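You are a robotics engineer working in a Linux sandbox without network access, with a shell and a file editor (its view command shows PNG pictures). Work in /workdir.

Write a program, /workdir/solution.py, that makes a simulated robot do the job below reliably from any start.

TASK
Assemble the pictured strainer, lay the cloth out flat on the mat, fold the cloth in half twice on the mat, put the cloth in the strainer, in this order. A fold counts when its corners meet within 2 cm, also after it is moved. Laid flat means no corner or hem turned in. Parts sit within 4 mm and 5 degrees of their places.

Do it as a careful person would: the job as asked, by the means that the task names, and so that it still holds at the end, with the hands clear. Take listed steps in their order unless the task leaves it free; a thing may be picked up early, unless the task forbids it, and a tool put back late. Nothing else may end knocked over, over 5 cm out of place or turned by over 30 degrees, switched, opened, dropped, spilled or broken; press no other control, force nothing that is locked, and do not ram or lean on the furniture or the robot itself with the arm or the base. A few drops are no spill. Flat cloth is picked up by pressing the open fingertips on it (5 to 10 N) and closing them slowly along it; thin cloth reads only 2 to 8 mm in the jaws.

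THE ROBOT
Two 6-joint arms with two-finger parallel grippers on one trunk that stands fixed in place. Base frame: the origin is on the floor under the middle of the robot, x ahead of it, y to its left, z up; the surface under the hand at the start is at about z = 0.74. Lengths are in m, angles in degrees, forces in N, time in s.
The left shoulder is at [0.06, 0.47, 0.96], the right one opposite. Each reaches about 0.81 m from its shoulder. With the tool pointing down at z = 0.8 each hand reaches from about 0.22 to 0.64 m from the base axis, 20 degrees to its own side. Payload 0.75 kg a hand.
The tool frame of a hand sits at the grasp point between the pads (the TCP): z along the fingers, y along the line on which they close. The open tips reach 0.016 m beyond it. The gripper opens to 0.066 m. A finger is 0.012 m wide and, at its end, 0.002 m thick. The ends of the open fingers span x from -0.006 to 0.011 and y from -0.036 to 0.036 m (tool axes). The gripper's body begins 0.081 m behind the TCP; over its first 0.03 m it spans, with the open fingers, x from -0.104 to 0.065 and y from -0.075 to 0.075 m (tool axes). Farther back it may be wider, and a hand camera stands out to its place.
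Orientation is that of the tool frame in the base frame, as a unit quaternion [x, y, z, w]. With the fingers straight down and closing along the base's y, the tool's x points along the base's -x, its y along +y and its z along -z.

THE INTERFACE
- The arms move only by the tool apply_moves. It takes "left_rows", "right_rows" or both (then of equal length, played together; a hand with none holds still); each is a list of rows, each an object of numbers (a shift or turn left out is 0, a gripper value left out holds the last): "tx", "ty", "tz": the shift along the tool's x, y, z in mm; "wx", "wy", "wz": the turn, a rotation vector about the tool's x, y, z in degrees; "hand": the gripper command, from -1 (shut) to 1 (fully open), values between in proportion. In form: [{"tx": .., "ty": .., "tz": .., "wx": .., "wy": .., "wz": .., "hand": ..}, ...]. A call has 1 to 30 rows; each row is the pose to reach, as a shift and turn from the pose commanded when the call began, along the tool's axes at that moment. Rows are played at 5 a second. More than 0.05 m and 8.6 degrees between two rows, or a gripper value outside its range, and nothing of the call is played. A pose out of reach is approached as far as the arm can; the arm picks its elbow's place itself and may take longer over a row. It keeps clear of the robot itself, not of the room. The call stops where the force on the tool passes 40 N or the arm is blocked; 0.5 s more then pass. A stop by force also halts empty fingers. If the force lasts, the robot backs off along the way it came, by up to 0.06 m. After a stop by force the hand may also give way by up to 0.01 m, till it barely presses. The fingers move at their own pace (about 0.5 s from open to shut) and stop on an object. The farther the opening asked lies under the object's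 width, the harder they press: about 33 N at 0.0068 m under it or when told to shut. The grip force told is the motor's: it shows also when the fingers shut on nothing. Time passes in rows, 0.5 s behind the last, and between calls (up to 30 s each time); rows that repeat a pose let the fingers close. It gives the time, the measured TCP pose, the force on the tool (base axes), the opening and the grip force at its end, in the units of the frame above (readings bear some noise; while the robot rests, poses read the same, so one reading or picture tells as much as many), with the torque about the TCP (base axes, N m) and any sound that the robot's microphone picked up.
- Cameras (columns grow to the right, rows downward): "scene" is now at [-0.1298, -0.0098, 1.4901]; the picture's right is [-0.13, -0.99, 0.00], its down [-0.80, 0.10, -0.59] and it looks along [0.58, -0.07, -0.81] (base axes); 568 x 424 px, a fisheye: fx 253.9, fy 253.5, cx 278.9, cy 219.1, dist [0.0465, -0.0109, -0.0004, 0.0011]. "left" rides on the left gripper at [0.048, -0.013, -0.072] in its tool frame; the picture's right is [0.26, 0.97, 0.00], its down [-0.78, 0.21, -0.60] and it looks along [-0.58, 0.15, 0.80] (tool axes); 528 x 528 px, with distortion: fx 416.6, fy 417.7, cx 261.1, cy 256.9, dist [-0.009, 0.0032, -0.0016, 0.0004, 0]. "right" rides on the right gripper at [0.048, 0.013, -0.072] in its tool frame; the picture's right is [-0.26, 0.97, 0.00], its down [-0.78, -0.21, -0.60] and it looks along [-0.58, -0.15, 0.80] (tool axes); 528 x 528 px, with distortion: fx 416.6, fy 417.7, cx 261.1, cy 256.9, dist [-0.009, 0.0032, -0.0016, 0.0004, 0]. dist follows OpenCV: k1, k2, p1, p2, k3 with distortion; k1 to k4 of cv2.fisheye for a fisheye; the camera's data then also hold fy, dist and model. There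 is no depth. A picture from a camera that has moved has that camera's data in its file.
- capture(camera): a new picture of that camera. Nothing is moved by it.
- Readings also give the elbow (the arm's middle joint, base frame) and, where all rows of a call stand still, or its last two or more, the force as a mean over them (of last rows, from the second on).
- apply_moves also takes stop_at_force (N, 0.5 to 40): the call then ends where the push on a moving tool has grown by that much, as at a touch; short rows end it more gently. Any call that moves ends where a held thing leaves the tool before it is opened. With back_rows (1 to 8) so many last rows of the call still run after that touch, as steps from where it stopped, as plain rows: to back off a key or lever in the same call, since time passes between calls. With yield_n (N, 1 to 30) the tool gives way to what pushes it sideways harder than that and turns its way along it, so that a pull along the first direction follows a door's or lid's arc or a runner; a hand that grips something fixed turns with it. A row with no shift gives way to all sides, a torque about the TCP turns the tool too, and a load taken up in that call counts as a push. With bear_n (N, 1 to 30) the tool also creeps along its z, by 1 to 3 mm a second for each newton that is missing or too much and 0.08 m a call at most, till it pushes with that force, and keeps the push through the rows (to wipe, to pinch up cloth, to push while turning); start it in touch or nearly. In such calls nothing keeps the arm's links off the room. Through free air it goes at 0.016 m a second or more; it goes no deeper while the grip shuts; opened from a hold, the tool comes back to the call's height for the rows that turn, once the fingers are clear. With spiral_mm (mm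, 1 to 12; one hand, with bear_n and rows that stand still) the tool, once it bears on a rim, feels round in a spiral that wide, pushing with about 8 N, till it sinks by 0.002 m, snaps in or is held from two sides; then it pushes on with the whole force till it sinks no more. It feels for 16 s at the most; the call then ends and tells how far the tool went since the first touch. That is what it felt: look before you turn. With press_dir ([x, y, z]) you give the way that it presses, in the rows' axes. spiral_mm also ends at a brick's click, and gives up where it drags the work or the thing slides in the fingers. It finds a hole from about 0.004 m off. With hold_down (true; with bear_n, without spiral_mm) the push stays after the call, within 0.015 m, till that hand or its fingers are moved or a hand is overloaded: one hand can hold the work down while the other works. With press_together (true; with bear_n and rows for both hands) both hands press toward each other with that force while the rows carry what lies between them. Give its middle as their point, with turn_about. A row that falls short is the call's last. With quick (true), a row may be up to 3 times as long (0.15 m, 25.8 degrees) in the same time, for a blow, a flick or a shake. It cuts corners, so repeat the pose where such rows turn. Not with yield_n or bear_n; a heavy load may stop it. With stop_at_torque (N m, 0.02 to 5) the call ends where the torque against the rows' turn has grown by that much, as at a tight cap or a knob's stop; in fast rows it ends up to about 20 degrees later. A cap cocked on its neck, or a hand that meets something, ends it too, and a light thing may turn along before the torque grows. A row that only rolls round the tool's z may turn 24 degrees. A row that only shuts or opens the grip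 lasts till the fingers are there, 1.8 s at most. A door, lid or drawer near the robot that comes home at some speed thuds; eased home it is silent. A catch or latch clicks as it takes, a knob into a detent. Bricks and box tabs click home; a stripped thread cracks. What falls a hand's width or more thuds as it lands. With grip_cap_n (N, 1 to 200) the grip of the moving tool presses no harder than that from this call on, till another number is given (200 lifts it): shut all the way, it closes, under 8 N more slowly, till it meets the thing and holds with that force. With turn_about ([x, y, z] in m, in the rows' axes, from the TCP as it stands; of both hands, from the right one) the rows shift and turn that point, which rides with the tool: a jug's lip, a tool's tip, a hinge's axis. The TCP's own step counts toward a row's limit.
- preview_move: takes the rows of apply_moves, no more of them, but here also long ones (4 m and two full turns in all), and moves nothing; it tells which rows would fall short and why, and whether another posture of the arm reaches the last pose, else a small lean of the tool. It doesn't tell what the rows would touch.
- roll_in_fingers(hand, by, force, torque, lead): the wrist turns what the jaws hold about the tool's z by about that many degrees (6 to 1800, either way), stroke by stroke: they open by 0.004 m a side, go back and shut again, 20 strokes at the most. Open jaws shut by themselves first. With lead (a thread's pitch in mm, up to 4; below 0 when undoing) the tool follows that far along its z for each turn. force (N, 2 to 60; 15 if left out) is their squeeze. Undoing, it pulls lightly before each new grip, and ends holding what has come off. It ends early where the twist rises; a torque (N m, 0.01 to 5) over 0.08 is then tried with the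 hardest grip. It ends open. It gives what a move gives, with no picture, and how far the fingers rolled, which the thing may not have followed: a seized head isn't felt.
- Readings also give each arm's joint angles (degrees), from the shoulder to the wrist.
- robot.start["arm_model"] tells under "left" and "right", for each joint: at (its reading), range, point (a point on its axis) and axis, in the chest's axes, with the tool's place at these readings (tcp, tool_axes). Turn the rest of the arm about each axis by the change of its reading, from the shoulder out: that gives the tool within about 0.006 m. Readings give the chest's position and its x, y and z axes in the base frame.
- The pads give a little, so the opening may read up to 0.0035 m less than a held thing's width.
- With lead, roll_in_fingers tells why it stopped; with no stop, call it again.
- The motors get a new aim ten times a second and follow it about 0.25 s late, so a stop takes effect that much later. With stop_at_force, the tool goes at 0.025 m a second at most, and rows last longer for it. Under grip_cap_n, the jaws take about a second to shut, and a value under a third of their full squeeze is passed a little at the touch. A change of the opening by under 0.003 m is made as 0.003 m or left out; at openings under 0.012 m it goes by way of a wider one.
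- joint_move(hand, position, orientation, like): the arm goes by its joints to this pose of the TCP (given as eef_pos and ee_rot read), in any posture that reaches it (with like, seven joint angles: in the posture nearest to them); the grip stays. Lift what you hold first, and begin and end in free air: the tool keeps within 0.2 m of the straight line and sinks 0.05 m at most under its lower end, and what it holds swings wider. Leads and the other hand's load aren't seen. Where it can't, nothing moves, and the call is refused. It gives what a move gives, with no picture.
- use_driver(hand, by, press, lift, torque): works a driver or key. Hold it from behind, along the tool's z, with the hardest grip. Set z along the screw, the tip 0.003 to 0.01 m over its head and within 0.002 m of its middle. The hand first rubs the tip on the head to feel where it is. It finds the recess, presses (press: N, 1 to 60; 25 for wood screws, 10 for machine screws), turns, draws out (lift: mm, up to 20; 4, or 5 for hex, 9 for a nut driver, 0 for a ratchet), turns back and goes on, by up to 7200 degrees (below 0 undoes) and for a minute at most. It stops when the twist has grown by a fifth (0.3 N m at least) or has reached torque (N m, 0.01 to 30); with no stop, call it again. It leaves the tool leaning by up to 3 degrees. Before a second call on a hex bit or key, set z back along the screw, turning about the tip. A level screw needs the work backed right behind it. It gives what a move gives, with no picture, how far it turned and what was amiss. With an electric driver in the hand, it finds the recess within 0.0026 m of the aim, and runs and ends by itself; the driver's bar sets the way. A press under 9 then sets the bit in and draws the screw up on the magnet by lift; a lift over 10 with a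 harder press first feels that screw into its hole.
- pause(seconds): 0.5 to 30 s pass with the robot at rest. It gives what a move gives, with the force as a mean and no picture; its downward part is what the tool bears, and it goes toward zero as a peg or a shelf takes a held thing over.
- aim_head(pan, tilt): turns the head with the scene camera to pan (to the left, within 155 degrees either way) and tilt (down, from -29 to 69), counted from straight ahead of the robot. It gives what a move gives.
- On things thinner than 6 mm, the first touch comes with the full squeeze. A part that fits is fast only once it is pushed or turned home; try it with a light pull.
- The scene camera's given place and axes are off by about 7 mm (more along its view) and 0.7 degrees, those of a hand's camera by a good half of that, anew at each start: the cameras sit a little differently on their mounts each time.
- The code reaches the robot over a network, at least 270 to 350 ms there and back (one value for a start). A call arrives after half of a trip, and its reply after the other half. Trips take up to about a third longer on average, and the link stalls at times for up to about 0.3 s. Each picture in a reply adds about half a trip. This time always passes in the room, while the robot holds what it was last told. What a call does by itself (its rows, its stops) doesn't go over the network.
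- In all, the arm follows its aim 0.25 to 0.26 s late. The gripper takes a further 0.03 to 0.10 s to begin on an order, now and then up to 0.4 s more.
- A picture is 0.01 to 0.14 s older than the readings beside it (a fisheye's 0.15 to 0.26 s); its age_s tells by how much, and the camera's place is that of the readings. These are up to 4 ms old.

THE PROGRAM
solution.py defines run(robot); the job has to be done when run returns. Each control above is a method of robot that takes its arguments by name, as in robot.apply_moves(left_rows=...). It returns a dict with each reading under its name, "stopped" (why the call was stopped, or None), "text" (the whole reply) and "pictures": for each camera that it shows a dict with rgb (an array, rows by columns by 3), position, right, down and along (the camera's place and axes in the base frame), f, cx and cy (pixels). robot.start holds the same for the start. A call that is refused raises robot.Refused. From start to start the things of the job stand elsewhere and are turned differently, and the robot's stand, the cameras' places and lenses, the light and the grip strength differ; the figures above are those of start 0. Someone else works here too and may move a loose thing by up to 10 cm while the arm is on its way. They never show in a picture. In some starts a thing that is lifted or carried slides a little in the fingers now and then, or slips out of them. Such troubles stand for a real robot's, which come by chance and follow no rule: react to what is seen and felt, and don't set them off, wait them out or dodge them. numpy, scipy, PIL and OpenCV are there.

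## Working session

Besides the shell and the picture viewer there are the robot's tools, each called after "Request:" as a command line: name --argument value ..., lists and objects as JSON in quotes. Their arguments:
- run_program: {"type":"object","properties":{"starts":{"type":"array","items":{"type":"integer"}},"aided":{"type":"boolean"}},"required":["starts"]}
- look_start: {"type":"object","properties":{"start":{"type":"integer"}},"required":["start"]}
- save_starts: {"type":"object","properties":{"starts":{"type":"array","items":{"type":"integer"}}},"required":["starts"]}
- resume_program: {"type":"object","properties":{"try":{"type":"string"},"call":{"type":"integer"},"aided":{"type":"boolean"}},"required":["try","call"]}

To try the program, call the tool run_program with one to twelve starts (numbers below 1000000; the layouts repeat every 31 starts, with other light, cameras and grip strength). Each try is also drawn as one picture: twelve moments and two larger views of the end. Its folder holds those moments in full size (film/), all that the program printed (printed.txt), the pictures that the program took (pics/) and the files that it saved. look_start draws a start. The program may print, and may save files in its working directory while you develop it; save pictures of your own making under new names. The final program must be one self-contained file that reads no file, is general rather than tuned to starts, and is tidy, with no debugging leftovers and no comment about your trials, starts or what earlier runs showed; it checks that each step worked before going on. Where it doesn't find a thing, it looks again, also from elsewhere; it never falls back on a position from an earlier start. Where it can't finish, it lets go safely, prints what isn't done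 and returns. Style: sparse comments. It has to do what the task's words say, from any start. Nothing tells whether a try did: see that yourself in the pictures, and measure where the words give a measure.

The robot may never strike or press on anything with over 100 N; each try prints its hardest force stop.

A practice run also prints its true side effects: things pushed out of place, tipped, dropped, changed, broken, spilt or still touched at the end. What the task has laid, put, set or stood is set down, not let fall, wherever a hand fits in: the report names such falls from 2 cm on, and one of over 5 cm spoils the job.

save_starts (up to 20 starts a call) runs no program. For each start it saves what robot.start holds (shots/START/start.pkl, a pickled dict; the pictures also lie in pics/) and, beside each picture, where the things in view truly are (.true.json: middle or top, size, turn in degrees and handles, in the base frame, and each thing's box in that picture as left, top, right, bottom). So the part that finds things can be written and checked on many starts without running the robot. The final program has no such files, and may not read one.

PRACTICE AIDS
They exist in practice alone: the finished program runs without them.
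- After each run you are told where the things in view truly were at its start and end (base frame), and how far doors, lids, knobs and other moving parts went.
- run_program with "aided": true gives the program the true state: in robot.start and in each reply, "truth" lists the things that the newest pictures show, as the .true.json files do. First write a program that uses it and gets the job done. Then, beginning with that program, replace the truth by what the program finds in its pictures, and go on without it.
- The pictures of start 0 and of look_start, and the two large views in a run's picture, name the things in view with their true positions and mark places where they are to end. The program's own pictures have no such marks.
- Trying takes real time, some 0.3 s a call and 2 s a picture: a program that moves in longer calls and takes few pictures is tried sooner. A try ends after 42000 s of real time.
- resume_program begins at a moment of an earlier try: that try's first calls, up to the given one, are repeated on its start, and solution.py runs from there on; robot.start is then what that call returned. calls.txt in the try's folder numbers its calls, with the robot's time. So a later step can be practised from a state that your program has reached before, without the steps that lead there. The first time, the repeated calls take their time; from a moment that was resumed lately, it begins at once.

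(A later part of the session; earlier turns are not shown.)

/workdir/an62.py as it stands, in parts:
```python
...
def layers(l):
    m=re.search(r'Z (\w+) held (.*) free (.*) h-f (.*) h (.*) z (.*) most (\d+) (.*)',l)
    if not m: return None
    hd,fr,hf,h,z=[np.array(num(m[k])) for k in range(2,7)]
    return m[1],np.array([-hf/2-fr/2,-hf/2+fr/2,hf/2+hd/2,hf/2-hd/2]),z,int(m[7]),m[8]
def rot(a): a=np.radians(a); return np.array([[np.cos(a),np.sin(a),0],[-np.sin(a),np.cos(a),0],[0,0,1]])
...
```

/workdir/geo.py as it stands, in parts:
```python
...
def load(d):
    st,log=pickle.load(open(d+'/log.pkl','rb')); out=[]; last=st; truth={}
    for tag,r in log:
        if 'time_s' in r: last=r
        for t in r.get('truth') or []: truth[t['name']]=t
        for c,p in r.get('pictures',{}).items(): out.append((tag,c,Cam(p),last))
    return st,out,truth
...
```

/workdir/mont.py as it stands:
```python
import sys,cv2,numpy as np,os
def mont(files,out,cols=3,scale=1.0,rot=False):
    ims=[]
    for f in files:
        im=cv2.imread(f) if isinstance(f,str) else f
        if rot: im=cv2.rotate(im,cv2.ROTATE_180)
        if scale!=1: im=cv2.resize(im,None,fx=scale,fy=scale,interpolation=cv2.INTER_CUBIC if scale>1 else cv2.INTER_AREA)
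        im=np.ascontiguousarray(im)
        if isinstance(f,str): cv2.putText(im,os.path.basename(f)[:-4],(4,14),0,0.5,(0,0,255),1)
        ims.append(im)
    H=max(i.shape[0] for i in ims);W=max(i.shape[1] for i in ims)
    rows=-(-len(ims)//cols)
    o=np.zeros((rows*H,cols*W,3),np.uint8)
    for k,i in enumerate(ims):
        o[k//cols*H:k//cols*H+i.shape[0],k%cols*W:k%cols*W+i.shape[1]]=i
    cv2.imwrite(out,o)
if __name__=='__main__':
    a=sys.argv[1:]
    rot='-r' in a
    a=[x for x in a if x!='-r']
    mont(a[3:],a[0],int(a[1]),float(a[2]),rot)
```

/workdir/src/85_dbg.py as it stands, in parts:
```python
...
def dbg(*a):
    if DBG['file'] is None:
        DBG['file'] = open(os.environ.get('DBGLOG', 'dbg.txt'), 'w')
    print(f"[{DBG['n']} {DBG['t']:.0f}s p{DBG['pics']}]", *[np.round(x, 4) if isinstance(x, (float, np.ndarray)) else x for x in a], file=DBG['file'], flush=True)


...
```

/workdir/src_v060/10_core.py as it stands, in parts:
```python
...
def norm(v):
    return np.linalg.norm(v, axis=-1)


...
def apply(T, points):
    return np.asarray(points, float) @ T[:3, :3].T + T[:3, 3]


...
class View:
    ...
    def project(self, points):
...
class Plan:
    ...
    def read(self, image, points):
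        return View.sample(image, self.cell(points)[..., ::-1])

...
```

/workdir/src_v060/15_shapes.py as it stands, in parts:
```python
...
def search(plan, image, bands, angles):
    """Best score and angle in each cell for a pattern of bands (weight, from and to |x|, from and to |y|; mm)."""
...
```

```bash
cd /workdir && python3 an62.py 061 | cut -c1-170
```

```text
061_start155
   seen     along [  6. -10.  -1.   4.] out [-0. -8.  5.  3.] z [4. 5. 4. 6.] 18 [66.1, 66.1]
       folded? 2 0.2575 [129. 141. 136. 138.] 0.0049
   pushed   along [  6. -10.  -0.   4.] out [-0. -7.  4.  3.] z [3. 5. 5. 6.] 18 [44.5, 66.1]
   clamped  along [  4. -10.   2.   4.] out [ 0. -7.  4.  4.] z [13. 12. 13. 15.] 18 [4.2, 66.1]
       bite left [[45, 10, -15], [34, 4, -5], [42, 11, -17], [45, 10, -18]]
   laid     along [  3. -10.   0.   6.] out [ 4. -2.  1. -2.] z [ 92.  89. 103. 103.] 20 [66.1, 3.8]
   opened   along [  3. -10.   1.   6.] out [ 4. -5.  2. -2.] z [90. 87. 98. 99.] 20 [66.1, 15.6]
   seen     along [-4. -7.  4.  6.] out [ 4. -8.  3.  0.] z [59. 73. 74. 78.] 22 [66.1, 65.7]
       folded? 2 0.267 [130. 138. 142. 142.] 0.0106
   patted   along [-14.  -4.   8.  10.] out [ 4. -8.  2.  3.] z [58. 60. 62. 64.] 24 [66.1, 0.0]
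   seen     along [-14.  -4.   9.   9.] out [ 5. -9.  2.  2.] z [59. 64. 60. 65.] 23 [66.1, 66.1]
       folded? 2 0.272 [130. 139. 142. 142.] 0.0149
061_start156
   seen     along [ 3. -4.  2. -0.] out [  8.   3.  -2. -10.] z [ 1. 15.  8.  9.] 19 [65.9, 65.9]
       folded? 2 0.2745 [139. 143. 140. 140.] 0.0078
   pushed   along [ 2. -4.  2.  1.] out [ 7.  4. -2. -9.] z [-2. 16. 10. 12.] 21 [45.0, 65.9]
   clamped  along [ 4. -6.  2.  0.] out [ 6.  4. -3. -7.] z [ 9. 25. 24. 26.] 21 [3.8, 65.9]
       bite left [[44, 16, -15], [42, -4, -15], [35, 2, -22], [31, -1, -21]]
   laid     along [-3. -6.  6.  3.] out [  9.   1.   1. -11.] z [101. 104.  94.  92.] 22 [65.9, 3.5]
   opened   along [-2. -6.  4.  4.] out [ 9. -2. -1. -6.] z [ 98. 101.  92.  87.] 19 [65.9, 16.0]
   seen     along [-1. -4.  4.  1.] out [ 12.   3.  -3. -12.] z [59. 74. 66. 68.] 24 [65.9, 65.9]
       folded? 2 0.2657 [140. 142. 143. 133.] 0.0096
   patted   along [-1. -3.  4.  1.] out [ 10.   8.  -5. -13.] z [58. 60. 59. 60.] 22 [65.9, 0.0]
   seen     along [-1. -4.  4.  1.] out [ 12.   4.  -4. -12.] z [59. 73. 63. 66.] 24 [65.9, 65.8]
       folded? 2 0.2702 [141. 143. 143. 134.] 0.0079
061_start157
   seen     along [-1.  1. -3.  3.] out [ 0.  1.  5. -6.] z [1. 4. 9. 8.] 12 [65.9, 65.9]
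       folded? 2 0.2649 [133. 146. 137. 135.] 0.0051
   pushed   along [-2.  0. -2.  3.] out [-0.  0.  6. -6.] z [ 3.  8. 12. 16.] 14 [44.8, 65.9]
   clamped  along [-0.  0. -3.  3.] out [-0.  0.  5. -5.] z [14. 23. 25. 28.] 15 [3.8, 65.9]
       bite left [[33, -1, -26], [43, -2, -19], [38, 2, -22], [38, 9, -16]]
   laid     along [-7.  0. -1.  8.] out [ 5.  4. -2. -7.] z [ 97.  98. 104.  94.] 19 [65.9, 3.8]
   opened   along [-6.  0. -1.  7.] out [ 5.  2. -2. -6.] z [ 93.  95. 101.  92.] 16 [65.9, 15.7]
   seen     along [-3.  1. -1.  3.] out [ 3.  2.  3. -8.] z [59. 64. 69. 66.] 15 [65.9, 65.6]
       folded? 2 0.2803 [135. 140. 143. 146.] 0.0145
   patted   along [-4.  0. -0.  3.] out [ 3.  1.  4. -8.] z [58. 59. 60. 61.] 13 [65.9, 0.0]
   seen     along [-3.  0. -1.  3.] out [ 3.  2.  4. -8.] z [59. 63. 67. 66.] 14 [65.9, 65.9]
       folded? 2 0.2854 [138. 146. 143. 141.] 0.0101
061_start159
   seen     along [ 2.  4. -6.  1.] out [-1. -1.  4. -2.] z [ 5.  7.  9. 10.] 11 [66.1, 66.1]
       folded? 2 0.2594 [137. 145. 131. 135.] 0.0043
   pushed   along [ 2.  2. -6.  1.] out [-1. -1.  4. -2.] z [ 7.  9. 11. 14.] 10 [45.2, 66.1]
   clamped  along [ 2.  2. -4.  1.] out [-1. -2.  4. -2.] z [19. 23. 22. 25.] 7 [3.8, 66.1]
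       bite left [[38, 0, -22], [44, 0, -17], [38, 2, -22], [39, 5, -19]]
   laid     along [-0.  1. -4.  4.] out [ 4.  2. -0. -6.] z [ 95.  99. 104.  98.] 12 [65.7, 3.4]
   opened   along [-1.  1. -4.  3.] out [ 3.  2. -0. -5.] z [ 94.  97. 103.  98.] 9 [65.7, 15.6]
   seen     along [ 0.  2. -2.  0.] out [ 1.  1.  3. -4.] z [63. 65. 68. 67.] 8 [65.7, 65.7]
       folded? 2 0.2721 [132. 144. 144. 135.] 0.0158
   patted   along [ 1.  2. -3.  1.] out [-0.  1.  4. -4.] z [58. 59. 60. 61.] 8 [65.7, 0.0]
   seen     along [ 0.  2. -3.  1.] out [ 0.  0.  3. -4.] z [62. 65. 66. 66.] 7 [65.7, 66.1]
       folded? 2 0.2741 [130. 144. 144. 134.] 0.018
061_start160
   seen     along [ 5.  0. -0. -4.] out [ 2.  0.  0. -3.] z [ 1.  6.  9. 11.] 14 [65.8, 66.1]
       folded? 2 0.2696 [139. 144. 139. 134.] 0.0051
   pushed   along [ 4.  0. -0. -4.] out [ 1.  0.  0. -2.] z [ 3. 10. 12. 14.] 13 [44.8, 66.1]
   clamped  along [ 6. -0. -1. -6.] out [ 0. -0.  2. -2.] z [15. 25. 27. 29.] 18 [3.6, 66.1]
       bite left [[37, -1, -22], [36, 0, -21], [36, 12, -21], [34, -6, -19]]
   laid     along [ 2.  2. -1. -4.] out [ 8.  6. -5. -9.] z [96. 94. 99. 97.] 19 [65.5, 3.9]
   opened   along [ 1.  1.  2. -3.] out [ 8.  2. -2. -8.] z [93. 94. 97. 98.] 16 [65.5, 15.4]
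   seen     along [ 1.  2.  1. -4.] out [ 6.  1. -1. -5.] z [59. 64. 67. 71.] 16 [65.5, 66.1]
       folded? 2 0.2606 [134. 142. 140. 133.] 0.0047
   patted   along [ 1.  1.  1. -3.] out [ 4.  1. -1. -4.] z [58. 59. 60. 61.] 10 [65.5, 0.0]
   seen     along [ 0.  2.  2. -3.] out [ 6.  1. -1. -4.] z [59. 63. 65. 68.] 14 [65.5, 65.8]
       folded? 2 0.2611 [134. 142. 140. 134.] 0.005
061_start164
   seen     along [-1. -6.  6.  2.] out [ 4.  3. -3. -4.] z [ 2.  4.  9. 14.] 14 [65.5, 65.9]
       folded? 2 0.2744 [145. 140. 139. 140.] 0.0071
   pushed   along [-2. -5.  8. -1.] out [ 4.  3. -3. -4.] z [ 0.  5. 12. 27.] 28 [44.3, 65.9]
   clamped  along [ 2. -2.  2. -2.] out [ 3.  4. -2. -5.] z [12. 15. 32. 35.] 24 [4.0, 65.9]
       bite left [[38, -7, -25], [35, -13, -22], [43, 9, -13], [44, 4, -11]]
   laid     along [-4. -5.  5.  4.] out [  9.   7.  -6. -10.] z [102. 102. 104. 101.] 20 [65.9, 4.0]
   opened   along [-10.  -7.  10.   7.] out [  9.   7.  -5. -11.] z [100.  99.  94.  96.] 25 [65.9, 15.8]
   seen     along [-12.  -8.  10.  10.] out [ 12.   6.  -6. -11.] z [64. 62. 65. 72.] 32 [65.9, 65.9]
       folded? 2 0.2473 [147. 126. 135. 132.] 0.0132
   patted   along [-12.  -7.  10.   9.] out [ 11.   5.  -7. -10.] z [59. 59. 58. 59.] 30 [65.9, 0.0]
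   seen     along [-14.  -8.  11.  10.] out [ 12.   5.  -7. -11.] z [62. 59. 63. 70.] 34 [65.9, 65.9]
       folded? 2 0.2458 [149. 124. 133. 132.] 0.0166
061_start166
   seen     along [ 2.  1. -6.  4.] out [-0.  2.  2. -3.] z [ 1.  6.  6. 13.] 13 [66.0, 65.6]
       folded? 2 0.2605 [133. 143. 134. 138.] 0.0037
   pushed   along [ 2.  2. -5.  1.] out [-0.  1.  2. -2.] z [ 3.  7.  8. 20.] 17 [44.9, 65.6]
   clamped  along [ 2.  2. -2. -2.] out [-1.  1.  1. -1.] z [15. 22. 22. 34.] 19 [3.7, 65.6]
       bite left [[36, -7, -24], [37, 3, -18], [37, 5, -21], [35, 11, -17]]
   laid     along [-4.  0. -0.  3.] out [  9.   3.   1. -13.] z [92. 96. 96. 98.] 23 [66.0, 3.7]
   opened   along [-4.  1. -1.  4.] out [ 5.  2.  1. -9.] z [89. 91. 91. 95.] 17 [66.0, 16.3]
   seen     along [-3.  1. -0.  2.] out [ 4.  2. -1. -5.] z [59. 62. 63. 72.] 16 [66.0, 66.0]
       folded? 2 0.2725 [138. 143. 141. 140.] 0.0059
   patted   along [-3.  1. -0.  3.] out [ 3.  2. -0. -5.] z [58. 59. 60. 61.] 10 [66.0, 0.0]
   seen     along [-3.  1. -0.  3.] out [ 4.  2. -1. -5.] z [59. 62. 63. 70.] 15 [66.0, 66.0]
       folded? 2 0.2729 [137. 145. 141. 139.] 0.0044
```

```bash
cd /workdir && python3 an60.py 061 | cut -c1-170; grep -h "aim" runs/061_start*/dbg.txt
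```

```text
061_start155 H -15 quad3 [33. 28.] quad2 [  33. -112.]
   both      fb [28. 17.] ft [14. 13.] ht [-241.   19.] hb [-239.   20.] z [ 6. 14. 26. 22.] h-f [-261.    5.] 269
   hover     fb [32. 16.] ft [18. 11.] ht [11. 16.] hb [14. 15.] z [ 6. 14. 35. 42.] h-f [-13.   2.] 40
   over      fb [34. 12.] ft [21.  8.] ht [19. 13.] hb [22. 11.] z [ 6. 14. 26. 31.] h-f [-7.  2.] 27
   laid      fb [33. 12.] ft [20.  8.] ht [18. 15.] hb [22. 15.] z [ 6. 14. 26. 30.] h-f [-7.  5.] 26
   opened    fb [34. 13.] ft [20.  9.] ht [22. 19.] hb [31. 15.] z [ 6. 13. 17. 17.] h-f [-1.  6.] 16
   released  fb [34. 13.] ft [23.  8.] ht [27. 18.] hb [35. 14.] z [ 4. 12. 15. 15.] h-f [3. 6.] 14
   seen      fb [34. 12.] ft [23.  7.] ht [27. 17.] hb [35. 14.] z [ 4. 12. 14. 15.] h-f [3. 6.] 14
   seen      fb [36. 14.] ft [20.  8.] ht [28. 20.] hb [35. 17.] z [3. 6. 6. 6.] h-f [3. 7.] 17
061_start156 H -37 quad3 [ 3. 35.] quad2 [  35. -104.]
   both      fb [26. 24.] ft [18.  9.] ht [-245.   21.] hb [-242.   14.] z [ 1. 20. 31. 24.] h-f [-265.    1.] 272
   hover     fb [33. 24.] ft [24.  8.] ht [10. 19.] hb [16. 12.] z [ 1. 20. 40. 35.] h-f [-16.  -1.] 45
   over      fb [35. 24.] ft [25.  6.] ht [16. 15.] hb [21.  8.] z [ 1. 21. 33. 26.] h-f [-11.  -3.] 38
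   laid      fb [36. 24.] ft [26.  5.] ht [16. 10.] hb [23.  3.] z [ 1. 21. 33. 26.] h-f [-12.  -8.] 40
   opened    fb [37. 24.] ft [27.  6.] ht [21.  9.] hb [28. -5.] z [ 1. 20. 37. 31.] h-f [ -8. -13.] 42
   released  fb [36. 23.] ft [28. 14.] ht [33. 11.] hb [30. -5.] z [ 1. 20. 22. 24.] h-f [ -1. -16.] 37
   seen      fb [36. 24.] ft [28. 13.] ht [35. 10.] hb [34.  1.] z [ 1. 19. 16. 11.] h-f [  2. -13.] 26
   seen      fb [35. 27.] ft [29. 23.] ht [35. 16.] hb [33.  7.] z [ 1. 15.  7.  8.] h-f [  2. -14.] 21
061_start157 H -27 quad3 [30. 29.] quad2 [  23. -113.]
   both      fb [17. 13.] ft [19.  3.] ht [-240.   21.] hb [-247.   14.] z [ 1. 17. 22. 18.] h-f [-262.    9.] 266
   hover     fb [22. 15.] ft [24.  4.] ht [ 4. 14.] hb [17.  7.] z [ 1. 16. 42. 40.] h-f [-13.   1.] 44
   over      fb [23. 10.] ft [24.  3.] ht [6. 4.] hb [17. -1.] z [ 1. 15. 30. 28.] h-f [-12.  -5.] 34
   laid      fb [23. 10.] ft [24.  3.] ht [6. 5.] hb [18.  0.] z [ 1. 15. 30. 29.] h-f [-12.  -4.] 33
   opened    fb [23. 10.] ft [26.  4.] ht [10.  6.] hb [26. -5.] z [ 1. 14. 29. 27.] h-f [-7. -7.] 31
   released  fb [23. 10.] ft [26.  8.] ht [22. 12.] hb [31. -3.] z [ 1.  7. 13. 11.] h-f [ 2. -4.] 18
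   seen      fb [24.  8.] ft [27.  6.] ht [23. 12.] hb [32. -4.] z [ 1.  6. 12. 11.] h-f [ 2. -4.] 18
   seen      fb [23. 10.] ft [26.  9.] ht [22. 13.] hb [30. -0.] z [1. 4. 9. 5.] h-f [ 1. -3.] 16
061_start159 H -26 quad3 [50. 31.] quad2 [  -9. -111.]
   both      fb [28. 17.] ft [29. 11.] ht [-236.   20.] hb [-238.   16.] z [ 6. 14. 29. 26.] h-f [-266.    4.] 266
   hover     fb [37. 16.] ft [36. 11.] ht [14. 14.] hb [21.  6.] z [ 6. 14. 38. 46.] h-f [-19.  -4.] 44
   over      fb [35. 13.] ft [34.  8.] ht [17.  6.] hb [23. -1.] z [ 7. 14. 27. 35.] h-f [-15.  -8.] 33
   laid      fb [34. 12.] ft [33.  7.] ht [16. 12.] hb [24.  6.] z [ 7. 14. 29. 32.] h-f [-14.  -1.] 28
   opened    fb [35. 13.] ft [34.  9.] ht [21. 15.] hb [32.  7.] z [ 6. 13. 25. 24.] h-f [-8. -0.] 23
   released  fb [35. 13.] ft [35. 12.] ht [23. 18.] hb [34. 10.] z [ 6. 10. 14. 14.] h-f [-6.  1.] 15
   seen      fb [35. 13.] ft [35. 12.] ht [23. 18.] hb [34. 10.] z [ 6. 10. 13. 14.] h-f [-6.  1.] 14
   seen      fb [35. 14.] ft [35. 13.] ht [25. 20.] hb [35. 11.] z [ 5.  7.  9. 11.] h-f [-5.  2.] 13
061_start160 H -12 quad3 [37. 29.] quad2 [  39. -112.]
   both      fb [32. 20.] ft [26. 12.] ht [-243.   20.] hb [-237.   19.] z [ 1. 16. 25. 17.] h-f [-269.    3.] 276
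   hover     fb [35. 20.] ft [29. 12.] ht [12. 17.] hb [12.  9.] z [ 1. 16. 38. 38.] h-f [-20.  -2.] 45
   over      fb [34. 22.] ft [29. 13.] ht [20. 15.] hb [19.  7.] z [ 1. 15. 26. 26.] h-f [-12.  -7.] 32
   laid      fb [33. 24.] ft [27. 15.] ht [21. 16.] hb [20.  6.] z [ 2. 16. 28. 31.] h-f [-9. -8.] 35
   opened    fb [33. 23.] ft [28. 18.] ht [23. 18.] hb [24.  8.] z [ 1. 12. 26. 29.] h-f [-7. -8.] 33
   released  fb [33. 23.] ft [28. 20.] ht [26. 22.] hb [25. 13.] z [ 1.  9. 14. 19.] h-f [-5. -4.] 22
   seen      fb [33. 23.] ft [28. 20.] ht [27. 22.] hb [26. 15.] z [ 1.  9. 12. 18.] h-f [-4. -3.] 20
   seen      fb [33. 24.] ft [28. 21.] ht [28. 22.] hb [26. 19.] z [ 1.  6.  8. 10.] h-f [-4. -2.] 12
061_start164 H -21 quad3 [30. 26.] quad2 [  28. -115.]
   both      fb [25. 17.] ft [21. 17.] ht [-244.   17.] hb [-240.   11.] z [ 7. 10. 21. 13.] h-f [-265.   -3.] 269
   hover     fb [32. 15.] ft [28. 16.] ht [13.  9.] hb [15. -2.] z [ 7. 10. 42. 40.] h-f [-16. -12.] 40
   over      fb [30. 17.] ft [26. 17.] ht [19.  9.] hb [22. -0.] z [ 7. 10. 31. 27.] h-f [ -8. -13.] 28
   laid      fb [31. 17.] ft [26. 17.] ht [20. 10.] hb [22.  1.] z [ 7. 10. 31. 27.] h-f [ -7. -11.] 27
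   opened    fb [31. 17.] ft [26. 17.] ht [25. 12.] hb [28.  3.] z [ 6. 10. 27. 26.] h-f [-2. -9.] 24
   released  fb [31. 17.] ft [27. 18.] ht [32. 12.] hb [30.  6.] z [ 5.  8. 17. 20.] h-f [ 2. -9.] 18
   seen      fb [31. 17.] ft [28. 17.] ht [34. 12.] hb [31.  6.] z [ 5.  8. 15. 20.] h-f [ 3. -8.] 19
   seen      fb [28. 22.] ft [24. 21.] ht [34. 14.] hb [32. 12.] z [ 2.  4.  9. 13.] h-f [ 7. -8.] 14
061_start166 H -28 quad3 [49. 33.] quad2 [  -2. -106.]
   both      fb [29. 21.] ft [28. 19.] ht [-237.   15.] hb [-241.   22.] z [ 1. 13. 31. 20.] h-f [-268.   -2.] 270
   hover     fb [38. 19.] ft [36. 16.] ht [15. 20.] hb [9. 6.] z [ 1. 13. 34. 49.] h-f [-25.  -4.] 57
   over      fb [37. 17.] ft [36. 15.] ht [15. 15.] hb [9. 2.] z [ 1. 13. 23. 39.] h-f [-24.  -8.] 49
   laid      fb [37. 17.] ft [36. 15.] ht [16. 16.] hb [18.  5.] z [ 1. 12. 24. 39.] h-f [-19.  -6.] 43
   opened    fb [37. 17.] ft [36. 15.] ht [16. 17.] hb [26.  6.] z [ 1. 12. 17. 35.] h-f [-15.  -5.] 37
   released  fb [37. 18.] ft [36. 17.] ht [25. 21.] hb [33. 10.] z [ 1.  9. 10. 26.] h-f [-8. -2.] 26
   seen      fb [38. 15.] ft [36. 16.] ht [25. 19.] hb [35.  8.] z [ 1.  8.  9. 23.] h-f [-7. -2.] 23
   seen      fb [38. 18.] ft [38. 19.] ht [26. 23.] hb [39. 15.] z [ 1.  7.  7. 13.] h-f [-5.  1.] 16
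[497 1000s p87] aim [array([-1.5]), array([4.])]
[507 1024s p86] aim [array([1.5]), array([6.])]
[384 750s p71] aim [array([-1.]), array([14.])]
[416 763s p78] aim [array([-3.]), array([11.5])]
[443 854s p78] aim [array([-4.5]), array([3.])]
[435 845s p75] aim [array([-2.]), array([2.])]
[381 718s p72] aim [array([-5.]), array([7.])]
```

```bash
cd /workdir && for s in 164 155 159; do echo == $s; grep -n -E "Z (offered|clamped|hung|laid|opened|released)|bite|leans" runs/061_start$s/dbg.txt | tail -11 | sed 's/, /,/g' | cut -c1-190; done; ls runs/061_start164/film | head -20
```

```text
== 164
284:[482 930s p82] leans [50,45,40,35,25,19,50,50,45,40,40,40,40,40,40,40,40,29,35,40,40,40] 75 0.0233
296:[499 963s p83] Z clamped held [-3,5,-3] free [-1,-4,3] h-f [7,0,20] h [33,185] z [12,15,32,35] most 24 [4.0,65.9]
297:[499 963s p83] bite left [[38,-7,-25],[35,-13,-22],[43,9,-13],[44,4,-11]]
298:[503 978s p83] Z offered held [-2,-2,3] free [0,-2,-2] h-f [11,13,7] h [161,7] z [284,282,292,289] most 20 [4.0,65.9]
299:[503 978s p83] bite left [[37,-12,-24],[34,-14,-22],[45,-2,-12],[46,-2,-10]]
300:[505 982s p83] Z clamped held [-1,-2,3] free [2,0,-1] h-f [10,12,6] h [155,5] z [285,284,292,289] most 18 [4.0,4.0]
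301:[505 982s p83] bite right [[31,8,-27],[30,9,-24],[19,-3,-32],[18,-1,-32]]
302:[510 994s p83] Z hung held [0,-2,2] free [2,1,1] h-f [-8,17,4] h [173,-238] z [303,304,308,306] most 20 [65.9,4.0]
303:[511 1000s p83] Z laid held [-1,-3,3] free [1,2,0] h-f [-9,16,1] h [58,-368] z [102,102,104,101] most 20 [65.9,4.0]
304:[512 1002s p83] Z opened held [-4,-6,-2] free [-3,2,-1] h-f [-17,16,-4] h [46,-375] z [100,99,94,96] most 25 [65.9,15.8]
305:[514 1006s p83] Z released held [-1,-5,-7] free [-4,6,-2] h-f [-20,18,5] h [45,-390] z [64,62,65,72] most 32 [65.9,15.8]
== 155
320:[545 1087s p96] leans [50,44,40,35,25,19,50,50,45,40,40,40,40,40,40,40,40,29,35,40,40,40] 75 0.0233
332:[561 1119s p97] Z clamped held [0,-2,-2] free [7,-15,-1] h-f [-7,6,2] h [37,196] z [13,12,13,15] most 18 [4.2,66.1]
333:[561 1119s p97] bite left [[45,10,-15],[34,4,-5],[42,11,-17],[45,10,-18]]
334:[564 1134s p97] Z offered held [-5,-3,-3] free [12,-2,-15] h-f [5,-4,9] h [141,53] z [288,273,288,291] most 19 [4.2,66.1]
335:[564 1134s p97] bite left [[45,8,-16],[35,5,-3],[39,16,-18],[43,3,-19]]
336:[566 1137s p97] Z clamped held [-2,-2,-4] free [5,0,-15] h-f [6,-5,10] h [150,52] z [288,273,288,292] most 19 [4.2,3.8]
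337:[566 1137s p97] bite right [[24,2,-31],[15,0,-17],[27,-5,-26],[28,4,-31]]
338:[571 1150s p97] Z hung held [5,-3,0] free [13,6,-1] h-f [-6,0,13] h [169,-247] z [292,291,304,304] most 19 [66.1,3.8]
339:[572 1156s p97] Z laid held [5,-3,0] free [13,5,-3] h-f [-6,2,12] h [53,-375] z [92,89,103,103] most 20 [66.1,3.8]
340:[573 1158s p97] Z opened held [4,-5,-1] free [13,9,-3] h-f [-7,0,10] h [51,-380] z [90,87,98,99] most 20 [66.1,15.6]
341:[575 1162s p97] Z released held [2,-3,-4] free [3,12,14] h-f [-11,-3,10] h [48,-393] z [59,73,74,78] most 22 [66.1,15.6]
== 159
274:[460 852s p85] leans [50,45,40,35,25,19,50,50,45,40,40,40,40,40,40,40,40,29,35,40,40,40] 75 0.0233
286:[477 881s p86] Z clamped held [-6,-4,-3] free [1,0,4] h-f [-3,-3,3] h [28,190] z [19,23,22,25] most 7 [3.8,66.1]
287:[477 881s p86] bite left [[38,0,-22],[44,0,-17],[38,2,-22],[39,5,-19]]
288:[482 898s p86] Z offered held [1,-10,-3] free [6,2,2] h-f [3,-1,0] h [156,-39] z [288,290,287,290] most 10 [3.8,66.1]
289:[482 898s p86] bite left [[36,-3,-23],[44,-4,-17],[39,-3,-22],[40,3,-20]]
290:[484 902s p86] Z clamped held [1,-10,-2] free [5,0,3] h-f [6,-1,-1] h [157,-39] z [288,291,288,290] most 10 [3.8,3.8]
291:[484 902s p86] bite right [[33,3,-24],[25,4,-31],[31,0,-28],[29,-5,-26]]
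292:[489 913s p86] Z hung held [7,-8,4] free [-2,3,4] h-f [2,7,6] h [165,-241] z [294,298,304,300] most 14 [65.7,3.4]
293:[490 919s p86] Z laid held [8,-6,6] free [-1,3,4] h-f [1,6,4] h [49,-370] z [95,99,104,98] most 12 [65.7,3.4]
294:[491 921s p86] Z opened held [7,-5,5] free [-2,1,3] h-f [1,5,5] h [48,-376] z [94,97,103,98] most 9 [65.7,15.6]
295:[493 924s p86] Z released held [2,-8,1] free [-1,0,2] h-f [2,1,4] h [42,-393] z [63,65,68,67] most 8 [65.7,15.6]
00_0s.png
01_33s.png
02_75s.png
03_129s.png
04_182s.png
05_255s.png
06_350s.png
07_471s.png
08_627s.png
09_777s.png
10_914s.png
11_1057s.png
```

```bash
cd /workdir && cat src/20_arm.py | sed -n 150,378p
```

```text
        return pose(target - ray * distance - R @ self.mount[:3, 3], R)


class Rig:
    """The robot: both arms, in true poses, and the cameras."""

    def __init__(self, robot):
        self.robot = robot
        self.left, self.right = self.arms = Arm('left', robot.start), Arm('right', robot.start)
        self.scene_error = np.zeros(6)
        self.scene_balance = np.ones(3)
        self.stopped = None
        self.holding = []

    def other(self, arm):
        return self.right if arm is self.left else self.left

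    def take(self, reply):
        for arm in self.arms:
            arm.read(reply)
        self.stopped = reply['stopped'] or next((line for line in reply['text'].splitlines() if 'out of reach' in line), None)

    def look(self, arm=None):
        """A picture of the arm's hand camera, or of the scene camera."""
        name = arm.name if arm else 'scene'
        picture = self.robot.capture(camera=name)['pictures'][name]
        if arm is None:
            view = View(picture, self.scene_balance)
            view.T = nudged(view.given, self.scene_error)
        else:
            view = View(picture, arm.balance, arm.fingers)
            q = arm.solve(view.given @ inverse(arm.given_mount), arm.q)
            view.q = arm.q = arm.q if q is None else q
            view.T = arm.tool() @ arm.mount
        view.arm = arm
        dbg_view(view)  # DBG
        return view

    def rise(self, arm, height, width=None):
        """Straight up, drawing in toward the shoulder if the arm would not reach."""
        T = arm.tool(arm.goal)
        for inward in np.arange(0, 0.2, 0.01):
            goal = arm.drawn_in(shifted(T, UP * height), inward)
            if arm.reach(goal, arm.goal) is not None:
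                return self.move(arm, goal, step=0.025, width=width)

    def vantage(self, arm, target, yaw, lean, distance, pixel_row):
        """The reachable pose nearest to the wanted one from which the hand camera sees the target, or None."""
        for extra in (0, 4, 8, 12, 16, 20, 24, 28, 32, 36, 40, 45, 50, -8, -16, -24):
            R = arm.leaned_out(tool_down(yaw, lean), target, extra)
            T = arm.viewpoint(target, R, distance + 0.002 * max(extra, 0), pixel_row)
            if T[2, 3] > SAFE_HEIGHT and arm.reach(T, margin=4) is not None and self.way({arm: T}):
                return T

    def look_at(self, arm, target, yaw, lean, distance, pixel_row=-0.1):
        """A list with the picture from that vantage, if there is one."""
        T = self.vantage(arm, target, yaw, lean, distance, pixel_row)
        if T is None:
            return []
        self.go({arm: T})
        return [self.look(arm)]

    def rest(self, seconds):
        self.take(self.robot.pause(seconds=seconds))

    def sync(self, arm, q):
        """Go to q by a joint move, after which the commanded pose is known."""
        arm.way, arm.bias = np.sign(q - arm.q), np.zeros(6)
        aim = arm.command(q, np.zeros(3))
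        T = arm.chain(aim)[0]
        with contextlib.suppress(self.robot.Refused):
            self.take(self.robot.joint_move(hand=arm.name, position=T[:3, 3].tolist(),
                                            orientation=Rotation.from_matrix(T[:3, :3]).as_quat().tolist(),
                                            like=np.insert(np.degrees(aim), 2, 0.0).tolist()))
            arm.goal, arm.aim, arm.lost = q, aim, False

    def play(self, paths, widths=None, forces=None, **options):
        """Follow joint paths of equal length. Widths and forces may be given per arm, as one value or one per row."""
        count = len(next(iter(paths.values())))
        aims, grips = {}, {}
        for arm, path in paths.items():
            push = np.broadcast_to((forces or {}).get(arm, np.zeros(3)), (count, 3))
            aims[arm] = [arm.aim]
            for before, q, force in zip([arm.goal] + list(path), path, push):
                arm.way = np.where(np.abs(q - before) > np.radians(0.03), np.sign(q - before), arm.way)
                aims[arm].append(arm.command(q, force))
            if (widths or {}).get(arm) is not None:
                grips[arm] = np.broadcast_to(widths[arm], count)
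            arm.goal = path[-1]
        rows = []
        for i in range(count):
            steps = [difference(arm.chain(a[i + 1])[0], arm.chain(a[i])[0]) for arm, a in aims.items()]
            parts = int(max(max(norm(s[:3]) / 0.048, np.degrees(norm(s[3:])) / 8.3) for s in steps)) + 1
            rows += [(i, {arm: a[i] + (a[i + 1] - a[i]) * k / parts for arm, a in aims.items()})
                     for k in range(1, parts + 1)]
        for first in range(0, len(rows), 30):
            batch = rows[first:first + 30]
            call = {arm.name + '_rows': [self.row(arm, row[arm], grips[arm][i] if arm in grips else None)
                                         for i, row in batch] for arm in paths}
            self.take(self.robot.apply_moves(**call, **options))
            for arm in paths:
                arm.aim = batch[-1][1][arm]
            dbg_play(self, paths, forces, first + 30 >= len(rows))  # DBG
            if self.stopped:
                for arm in paths:
                    arm.goal, arm.lost, arm.bias = arm.q, True, np.zeros(6)
                    arm.aim = arm.command(arm.q, np.zeros(3))
                return False
        return True

    @staticmethod
    def row(arm, aim, width):
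        step = inverse(arm.chain(arm.aim)[0]) @ arm.chain(aim)[0]
        values = np.r_[step[:3, 3] * 1000, np.degrees(rotvec(step[:3, :3]))]
        row = dict(zip(('tx', 'ty', 'tz', 'wx', 'wy', 'wz'), values.tolist()))
        if width is not None:
            row['hand'] = float(np.clip(2 * width / FULL_OPEN - 1, -1, 1))
        return row

    @staticmethod
    def lines(routes, step, begin=None):
        """Joint paths along straight lines through each arm's poses, all arms passing them together."""
        paths = {arm: [begin[arm] if begin else arm.goal] for arm in routes}
        for leg in zip(*routes.values()):
            starts = [arm.tool(paths[arm][-1]) for arm in routes]
            moves = [difference(T, S) for T, S in zip(leg, starts)]
            count = int(max(max(norm(m[:3]) / step, np.degrees(norm(m[3:])) / 7) for m in moves)) + 1
            for arm, S, m in zip(routes, starts, moves):
                for k in range(1, count + 1):
                    T = nudged(S, m * k / count)
                    detours = (D for d in np.arange(0, 0.08, 0.003) for D in (arm.drawn_in(T, d), shifted(T, [d / 2, 0, 0])))
                    q = next((q for q in (arm.reach(D, paths[arm][-1], margin=0) for D in detours) if q is not None), None)
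                    if q is None or np.abs(q - paths[arm][-1]).max() > 1:
                        raise Failed(f'the {arm.name} arm does not reach its way')
                    paths[arm].append(q)
        return {arm: path[1:] for arm, path in paths.items()}

    def follow(self, routes, step=0.035, **options):
        for arm, route in routes.items():
            arm.bias = arm.bias * np.exp(-norm(route[-1][:3, 3] - arm.tool(arm.goal)[:3, 3]) / 0.1)
        return self.play(self.lines(routes, step), **options)

    def move(self, arm, *poses, step=0.035, width=None, force=np.zeros(3), **options):
        return self.follow({arm: poses}, step, widths={arm: width}, forces={arm: force}, **options)

    def travel(self, goals, widths=None):
        """Free moves by the joints, for hands that are above the things on the table."""
        paths = {}
        for arm, T in goals.items():
            q = arm.reach(T, margin=0)
            if q is None:
                raise Failed(f'the {arm.name} arm does not reach its goal')
            if arm.lost:
                self.sync(arm, arm.q)
            paths[arm], arm.bias = q, np.zeros(6)
        count = 1
        for arm, q in paths.items():
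            marks = [arm.tool(arm.goal + (q - arm.goal) * t) for t in np.linspace(0, 1, 9)]
            moves = np.array([difference(b, a) for a, b in zip(marks, marks[1:])])
            count = max(count, int(8 * max(norm(moves[:, :3]).max() / 0.044, np.degrees(norm(moves[:, 3:]).max()) / 7.8)) + 1)
        return self.play({arm: np.linspace(arm.goal, q, count + 1)[1:] for arm, q in paths.items()},
                         widths if isinstance(widths, dict) else dict.fromkeys(paths, widths))

    def way(self, goals):
        """Stages of free moves to the goals in which the arms keep apart, or None."""
        def apart(stages):
            joints = [{arm: arm.goal for arm in self.arms}]
            for stage in stages:
                joints.append(joints[-1] | {arm: arm.reach(T, margin=0) for arm, T in stage.items()})
            return all(q is not None for qs in joints for q in qs.values()) and all(
                arm_gap({arm: a[arm] + (b[arm] - a[arm]) * t for arm in a}) > least
                for a, b in zip(joints, joints[1:]) for t in np.linspace(0.1, 1, 12))

        least = min(0.008, arm_gap({arm: arm.goal for arm in self.arms}))
        free = [arm for arm in self.arms if arm not in self.holding]
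        back = {arm: shifted(arm.tool(arm.goal), [0, 0.09 * arm.side, 0.01]) for arm in free}
        short = {arm: shifted(T, [0, 0.09 * arm.side, 0.01]) for arm, T in goals.items()}
        parked = {arm: self.parked(arm) for arm in free}
        ways = [[goals], [short, goals], [back, goals], [back, short, goals], [parked, goals], [back, parked, goals],
                [parked, short, goals]]
        return next(filter(apart, ways), None)

    def go(self, goals, widths=FULL_OPEN):
        """Free moves at a safe height; a free arm makes room."""
        for _ in range(3):
            for arm in self.arms:
                if arm not in self.holding and tips(arm.tool())[2] < SAFE_HEIGHT - 0.025:
                    self.rise(arm, SAFE_HEIGHT - tips(arm.tool(arm.goal))[2])
            way = self.way(goals)
            dbg('NO WAY') if not way else None  # DBG
            if way and all(self.travel(stage, widths) for stage in way):
                return
            for arm in set(self.arms) - set(self.holding):
                with contextlib.suppress(Failed):
                    self.move(arm, shifted(arm.tool(arm.goal), [0, 0.05 * arm.side, 0]))
        raise Failed('the hands are in each other\'s way')

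    def settle(self, arms, tolerance=0.001, turn_tolerance=0.5, tries=4):
        """Correct what sag and friction have left between the arms and their goals."""
        for _ in range(tries):
            off = [arm for arm in arms if not self.arrived(arm, tolerance, turn_tolerance)]
            if not off:
                return True
            for arm in off:
                error = arm.goal - arm.q
                error[np.abs(error) < np.radians([0.05, 0.05, 0.05, 0.12, 0.08, 0.25])] = 0
                arm.way = np.where(error * arm.way > 0, arm.way, np.where(error == 0, arm.way, np.sign(error) * 0.9))
                arm.bias = arm.bias + 0.7 * np.clip(error, -0.04, 0.04)
            self.play({arm: [arm.goal] for arm in off})
        return all(self.arrived(arm, tolerance, turn_tolerance) for arm in arms)

    @staticmethod
    def arrived(arm, tolerance, turn_tolerance):
        error = difference(arm.tool(arm.goal), arm.tool())
        return norm(error[:3]) < tolerance and np.degrees(norm(error[3:])) < turn_tolerance

    def grip(self, arms, width, force=np.zeros(3), **options):
        return self.play({arm: [arm.goal] for arm in arms}, {arm: width for arm in arms},
                         {arm: force for arm in arms}, **options)

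    @staticmethod
    def parked(arm):
        return pose([0.34, 0.56 * arm.side, 0.98], tool_down(0))

    def park(self, *arms):
        away = [arm for arm in arms or self.arms if norm(difference(arm.tool(), self.parked(arm))) > 0.05 or arm.width < 0.06]
        if away:
            self.go({arm: self.parked(arm) for arm in away})
```

```bash
cd /workdir && cat pq.py sv.py an67.py | head -120; grep -h "aim" runs/061_start*/dbg.txt | cut -c1-20
```

```text
"""pq.py cols scale RUN_startN:p,p ... : like pp.py, for resumed runs (counts from the end using the log)"""
import sys,glob,cv2,re,numpy as np
rot='-r' in sys.argv; a=[x for x in sys.argv[1:] if x!='-r']; cols,scale=int(a[0]),float(a[1]); ims=[]
for spec in a[2:]:
    run,ps=spec.split(':'); fs=sorted(glob.glob(f'runs/{run}/pics/*.png'),key=lambda f:int(f.split('/')[-1].split('_')[0]))
    total=int(re.findall(r' p(\d+)\]',open(f'runs/{run}/dbg.txt').read())[-1]); fs=fs[-total:]
    for p in ps.split(','):
        im=cv2.imread(fs[int(p)-1])
        if 'scene' in fs[int(p)-1]: im=cv2.resize(im[110:320,175:385],(528,528),interpolation=cv2.INTER_CUBIC)
        elif rot: im=np.ascontiguousarray(im[::-1,::-1])
        im=cv2.resize(im,None,fx=scale,fy=scale,interpolation=cv2.INTER_AREA); cv2.putText(im,f"{run.split('start')[1]}:p{p}",(4,16),0,0.55,(0,255,255),2); ims.append(im)
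while len(ims)%cols: ims.append(ims[0]*0)
cv2.imwrite('v/a.png',np.vstack([np.hstack(ims[i:i+cols]) for i in range(0,len(ims),cols)]))
"""Offline access to the Sights of a run: sights(run) -> list of (pic index, views, centre, true corners)"""
import replay,pickle,numpy as np,cv2,sys,os
from pv import pics
m=replay.module()
def load(run):
    start,calls,notes=pickle.load(open(f'/workdir/runs/{run}/log.pkl','rb'))
    P=pics(run); metas=[(c,p) for call in calls if not isinstance(call[2],str) for c,p in call[2]['pictures'].items()]
    N={k['index']:k for t,n,k in notes if t=='view'}
    def raw(i):
        p=dict(metas[i-1][1]); p['rgb']=cv2.imread(P[i-1])[...,::-1].copy(); return p
    cache=f'/workdir/runs/{run}/cal.pkl'
    for t,n,k in notes:
        if t=='cal': pickle.dump((k['mat'],k['cams'],k['true_mat']),open(cache,'wb'))
    if not os.path.exists(cache):
        dbg=m.dbg; m.dbg=lambda *a:None; m.DBG['pics']=0
        rec=m.Recorder(replay.Fake('/workdir/runs/'+run)); rig=m.Rig(rec); mat=m.calibrate(rig); m.dbg=dbg
        pickle.dump((mat,{a.name:(a.balance,a.fingers) for a in rig.arms}|{'scene':(rig.scene_balance,None)},np.array(m.truth('mat')[0]['top']) if m.truth('mat') else None),open(cache,'wb'))
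    mat,cams,true_mat=pickle.load(open(cache,'rb'))
    def get(i):
        v=m.View(raw(i),*cams[metas[i-1][0]]); v.T=N[i]['T']; v.index=i; v.name=metas[i-1][0]; return v
    out=[]
    for t,n,k in notes:
        if t=='sight':
            c=m.apply(mat,np.array(k['cloth'][0]['own_corners'])-true_mat) if k['cloth'] else None
            out.append((k['views'][-1] if k['views'] else 0,k['views'],k['centre'],c))
    return mat,get,out
def mosaic(views,plan):
    best=np.zeros(plan.shape); im=np.zeros(plan.shape+(3,),np.float32)
    for v in views:
        rgb,dark,seen=plan.map(v,v.rgb,v.dark); q=seen*(dark<0.5)*(v.eye[2]-plan.z)/m.norm(plan.points-v.eye)**2
        if not best.any(): q=q*10
        im[q>best]=rgb[q>best]; best=np.maximum(best,q)
    return np.ascontiguousarray(np.uint8(np.clip(im,0,255))[...,::-1])
def draw(views,centre,c,label,half=0.22,extra=None):
    plan=m.Plan(m.at(centre,m.MAT_TOP),half,half,0.001); im=mosaic(views,plan)
    pt=lambda p:tuple(int(x) for x in np.round(plan.cell(p))[::-1])
    if extra: extra(im,pt)
    im=np.ascontiguousarray(im[::-1,::-1]); pt2=lambda p:tuple(plan.shape[0]-1-x for x in pt(p))
    if c is not None:
        for k,p in enumerate(c): cv2.circle(im,pt2(p),3,(255,0,0),-1); cv2.putText(im,str(k),tuple(np.add(pt2(p),4)),0,0.5,(255,0,0),2)
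    cv2.putText(im,label,(4,20),0,0.7,(0,0,255),2); return im
if __name__=='__main__':
    from mont import mont
    ims=[]
    for spec in sys.argv[3:]:
        run,idx=spec.split(':'); mat,get,S=load(run)
        for k in (range(len(S)) if idx=='*' else map(int,idx.split(','))):
            if k<len(S):
                i,vs,centre,c=S[k]; ims.append(draw([get(j) for j in vs],centre if c is None else (c.max(0)+c.min(0))/2,c,f'{run[4:].replace("start","s")} #{k} p{i}'))
    mont(ims,'/workdir/v/a.png',int(sys.argv[1]),float(sys.argv[2]))
"""how far the cameras see beyond the expected edges at the hover"""
from dry3 import *
m.dbg=lambda *a:None
pic=pickle.load(open('shots/6/start.pkl','rb'))['pictures']
for my in (-0.05,0,0.05,0.1):
    w=setup(my); H=w.strip_heading; c=w.strip_place
    s1=lambda d=(0,0,0),a=0:made(rect(c+d,.137,.069,H+a))
    def look(rig,arm=None):
        v=m.View(pic[arm.name],1); v.T=arm.tool()@arm.mount; v.arm=arm; return v
    def eo(v,p,way,l):
        o=np.arange(-.03,.04,.001); uv=v.project(m.at(p,m.MAT_TOP+.003)+np.outer(o,way)); ok=((uv>0)&(uv<527)).all(1)
        print(my,v.arm.name,l,np.round(o[ok][[0,-1]]*1000),uv[[15,30]].round().tolist(),'lean',int(m.norm(m.upright(v.arm.tool())[0]))); return 0
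    m.Rig.look=look; m.edge_offset=eo
    after=s1(m.toward(H+90)*.015,-7.8); m.Sight=lambda *a,**k:after; w.look(c,.17); worst.clear(); print(w.fold_again(s1(),.002),worst)
[497 1000s p87] aim 
[507 1024s p86] aim 
[384 750s p71] aim [
[416 763s p78] aim [
[443 854s p78] aim [
[435 845s p75] aim [
[381 718s p72] aim [
```

```bash
cd /workdir && cat > an70.py <<'E'
"""hover pictures of the left camera with the true corners"""
import sys,re,glob,numpy as np,cv2,pickle,sv
from mont import mont
m=sv.m; ims=[]
for d in sorted(glob.glob(f'runs/{sys.argv[1]}_start*'),key=lambda s:int(s.split('start')[1])):
    L=[l for l in open(d+'/dbg.txt') if '] aim' in l]
    if not L: continue
    p=int(re.search(r' p(\d+)\]',L[-1])[1])-1+int(sys.argv[2])
    mat,get,S=sv.load(d[5:]); v=get(p)
    start,calls,notes=pickle.load(open(d+'/log.pkl','rb')); N={k['index']:k for t,n,k in notes if t=='view'}
    tm=pickle.load(open(d+'/cal.pkl','rb'))[2]
    c=m.apply(mat,np.array(N[p]['cloth'][0]['own_corners'])-tm)
    im=np.ascontiguousarray(v.raw[...,::-1])
    for u,z in zip(v.project(c),c[:,2]):
        cv2.circle(im,tuple(int(x) for x in u),4,(255,0,0),-1); cv2.putText(im,'%d'%((z-m.MAT_TOP)*1000),tuple(int(x)+5 for x in u),0,.5,(255,0,0),1)
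    cv2.putText(im,d[-3:],(4,520),0,.7,(0,255,255),2); ims.append(im)
mont(ims,'v/a.png',4,0.9)
E
python3 an70.py 061 0
```

```text
(no output)
```

View /workdir/v/a.png

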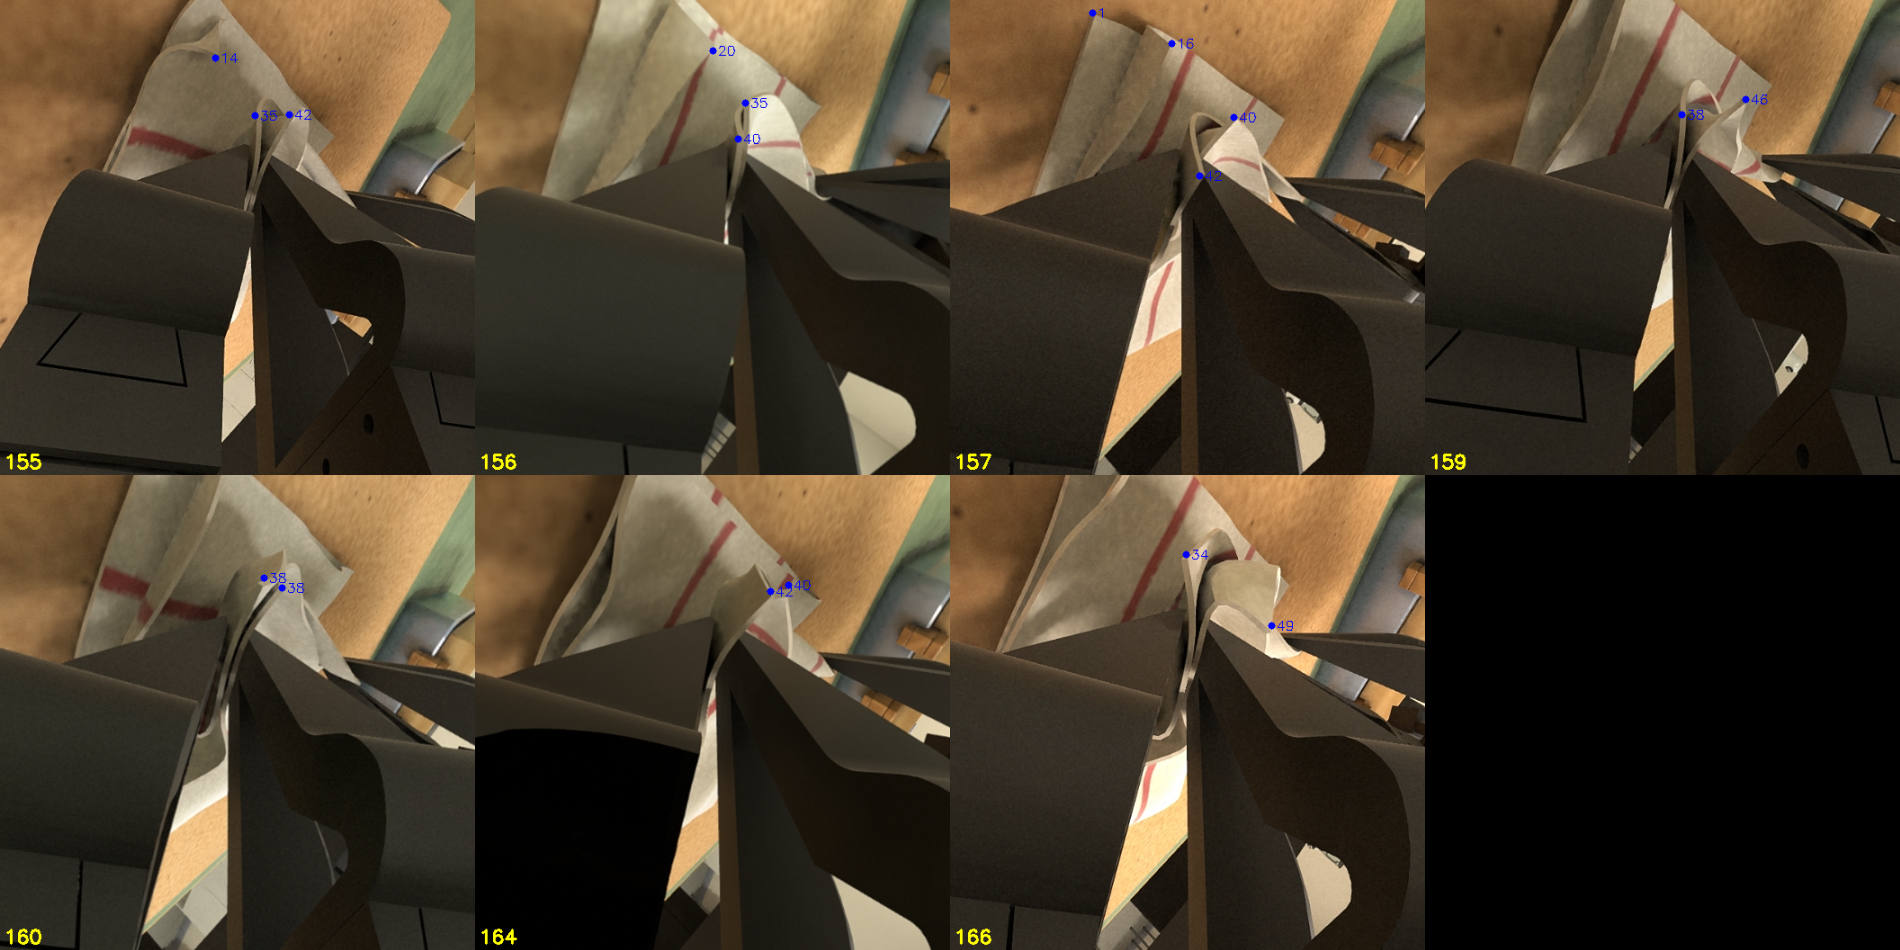

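```bash
cd /workdir && cat > an71.py <<'E'
"""changes of the layers through the stow, over runs"""
import sys,glob,numpy as np
from an62 import layers,rot
np.set_printoptions(suppress=True,precision=0,linewidth=220,formatter={'float':lambda x:'%3.0f'%x})
def sp(c): return np.linalg.norm(c[:,None]-c[None],axis=2).max()
for run in sys.argv[1:]:
  for d in sorted(glob.glob(f'runs/{run}_start*'),key=lambda s:int(s.split('start')[1])):
    try: L=open(d+'/dbg.txt').read().split('\n')
    except: continue
    idx=[i for i,l in enumerate(L) if 'DONE lift_into_sieve True' in l]
    if not idx: continue
    i=idx[0]
    a=layers(L[max(k for k in range(i) if 'Z seen' in L[k])]); S=[layers(l) for l in L[i:] if 'Z seen' in l][:2]
    if not a or not S: continue
    A=a[1]@rot(90).T; B=S[0][1]@rot(180).T; C=S[-1][1]@rot(180).T
    print(d[5:].replace('_start',':').ljust(8),'mat',A[:,0],A[:,1],'d',(B-A)[:,0],(B-A)[:,1],'z',S[0][2]-58,'pat',(C-B)[:,0],(C-B)[:,1],'| %2d %2d %2d'%(sp(A),sp(B),sp(C)))
E
python3 an71.py 054 055 056 057 058 059 060 061
```

```text
(no output)
```

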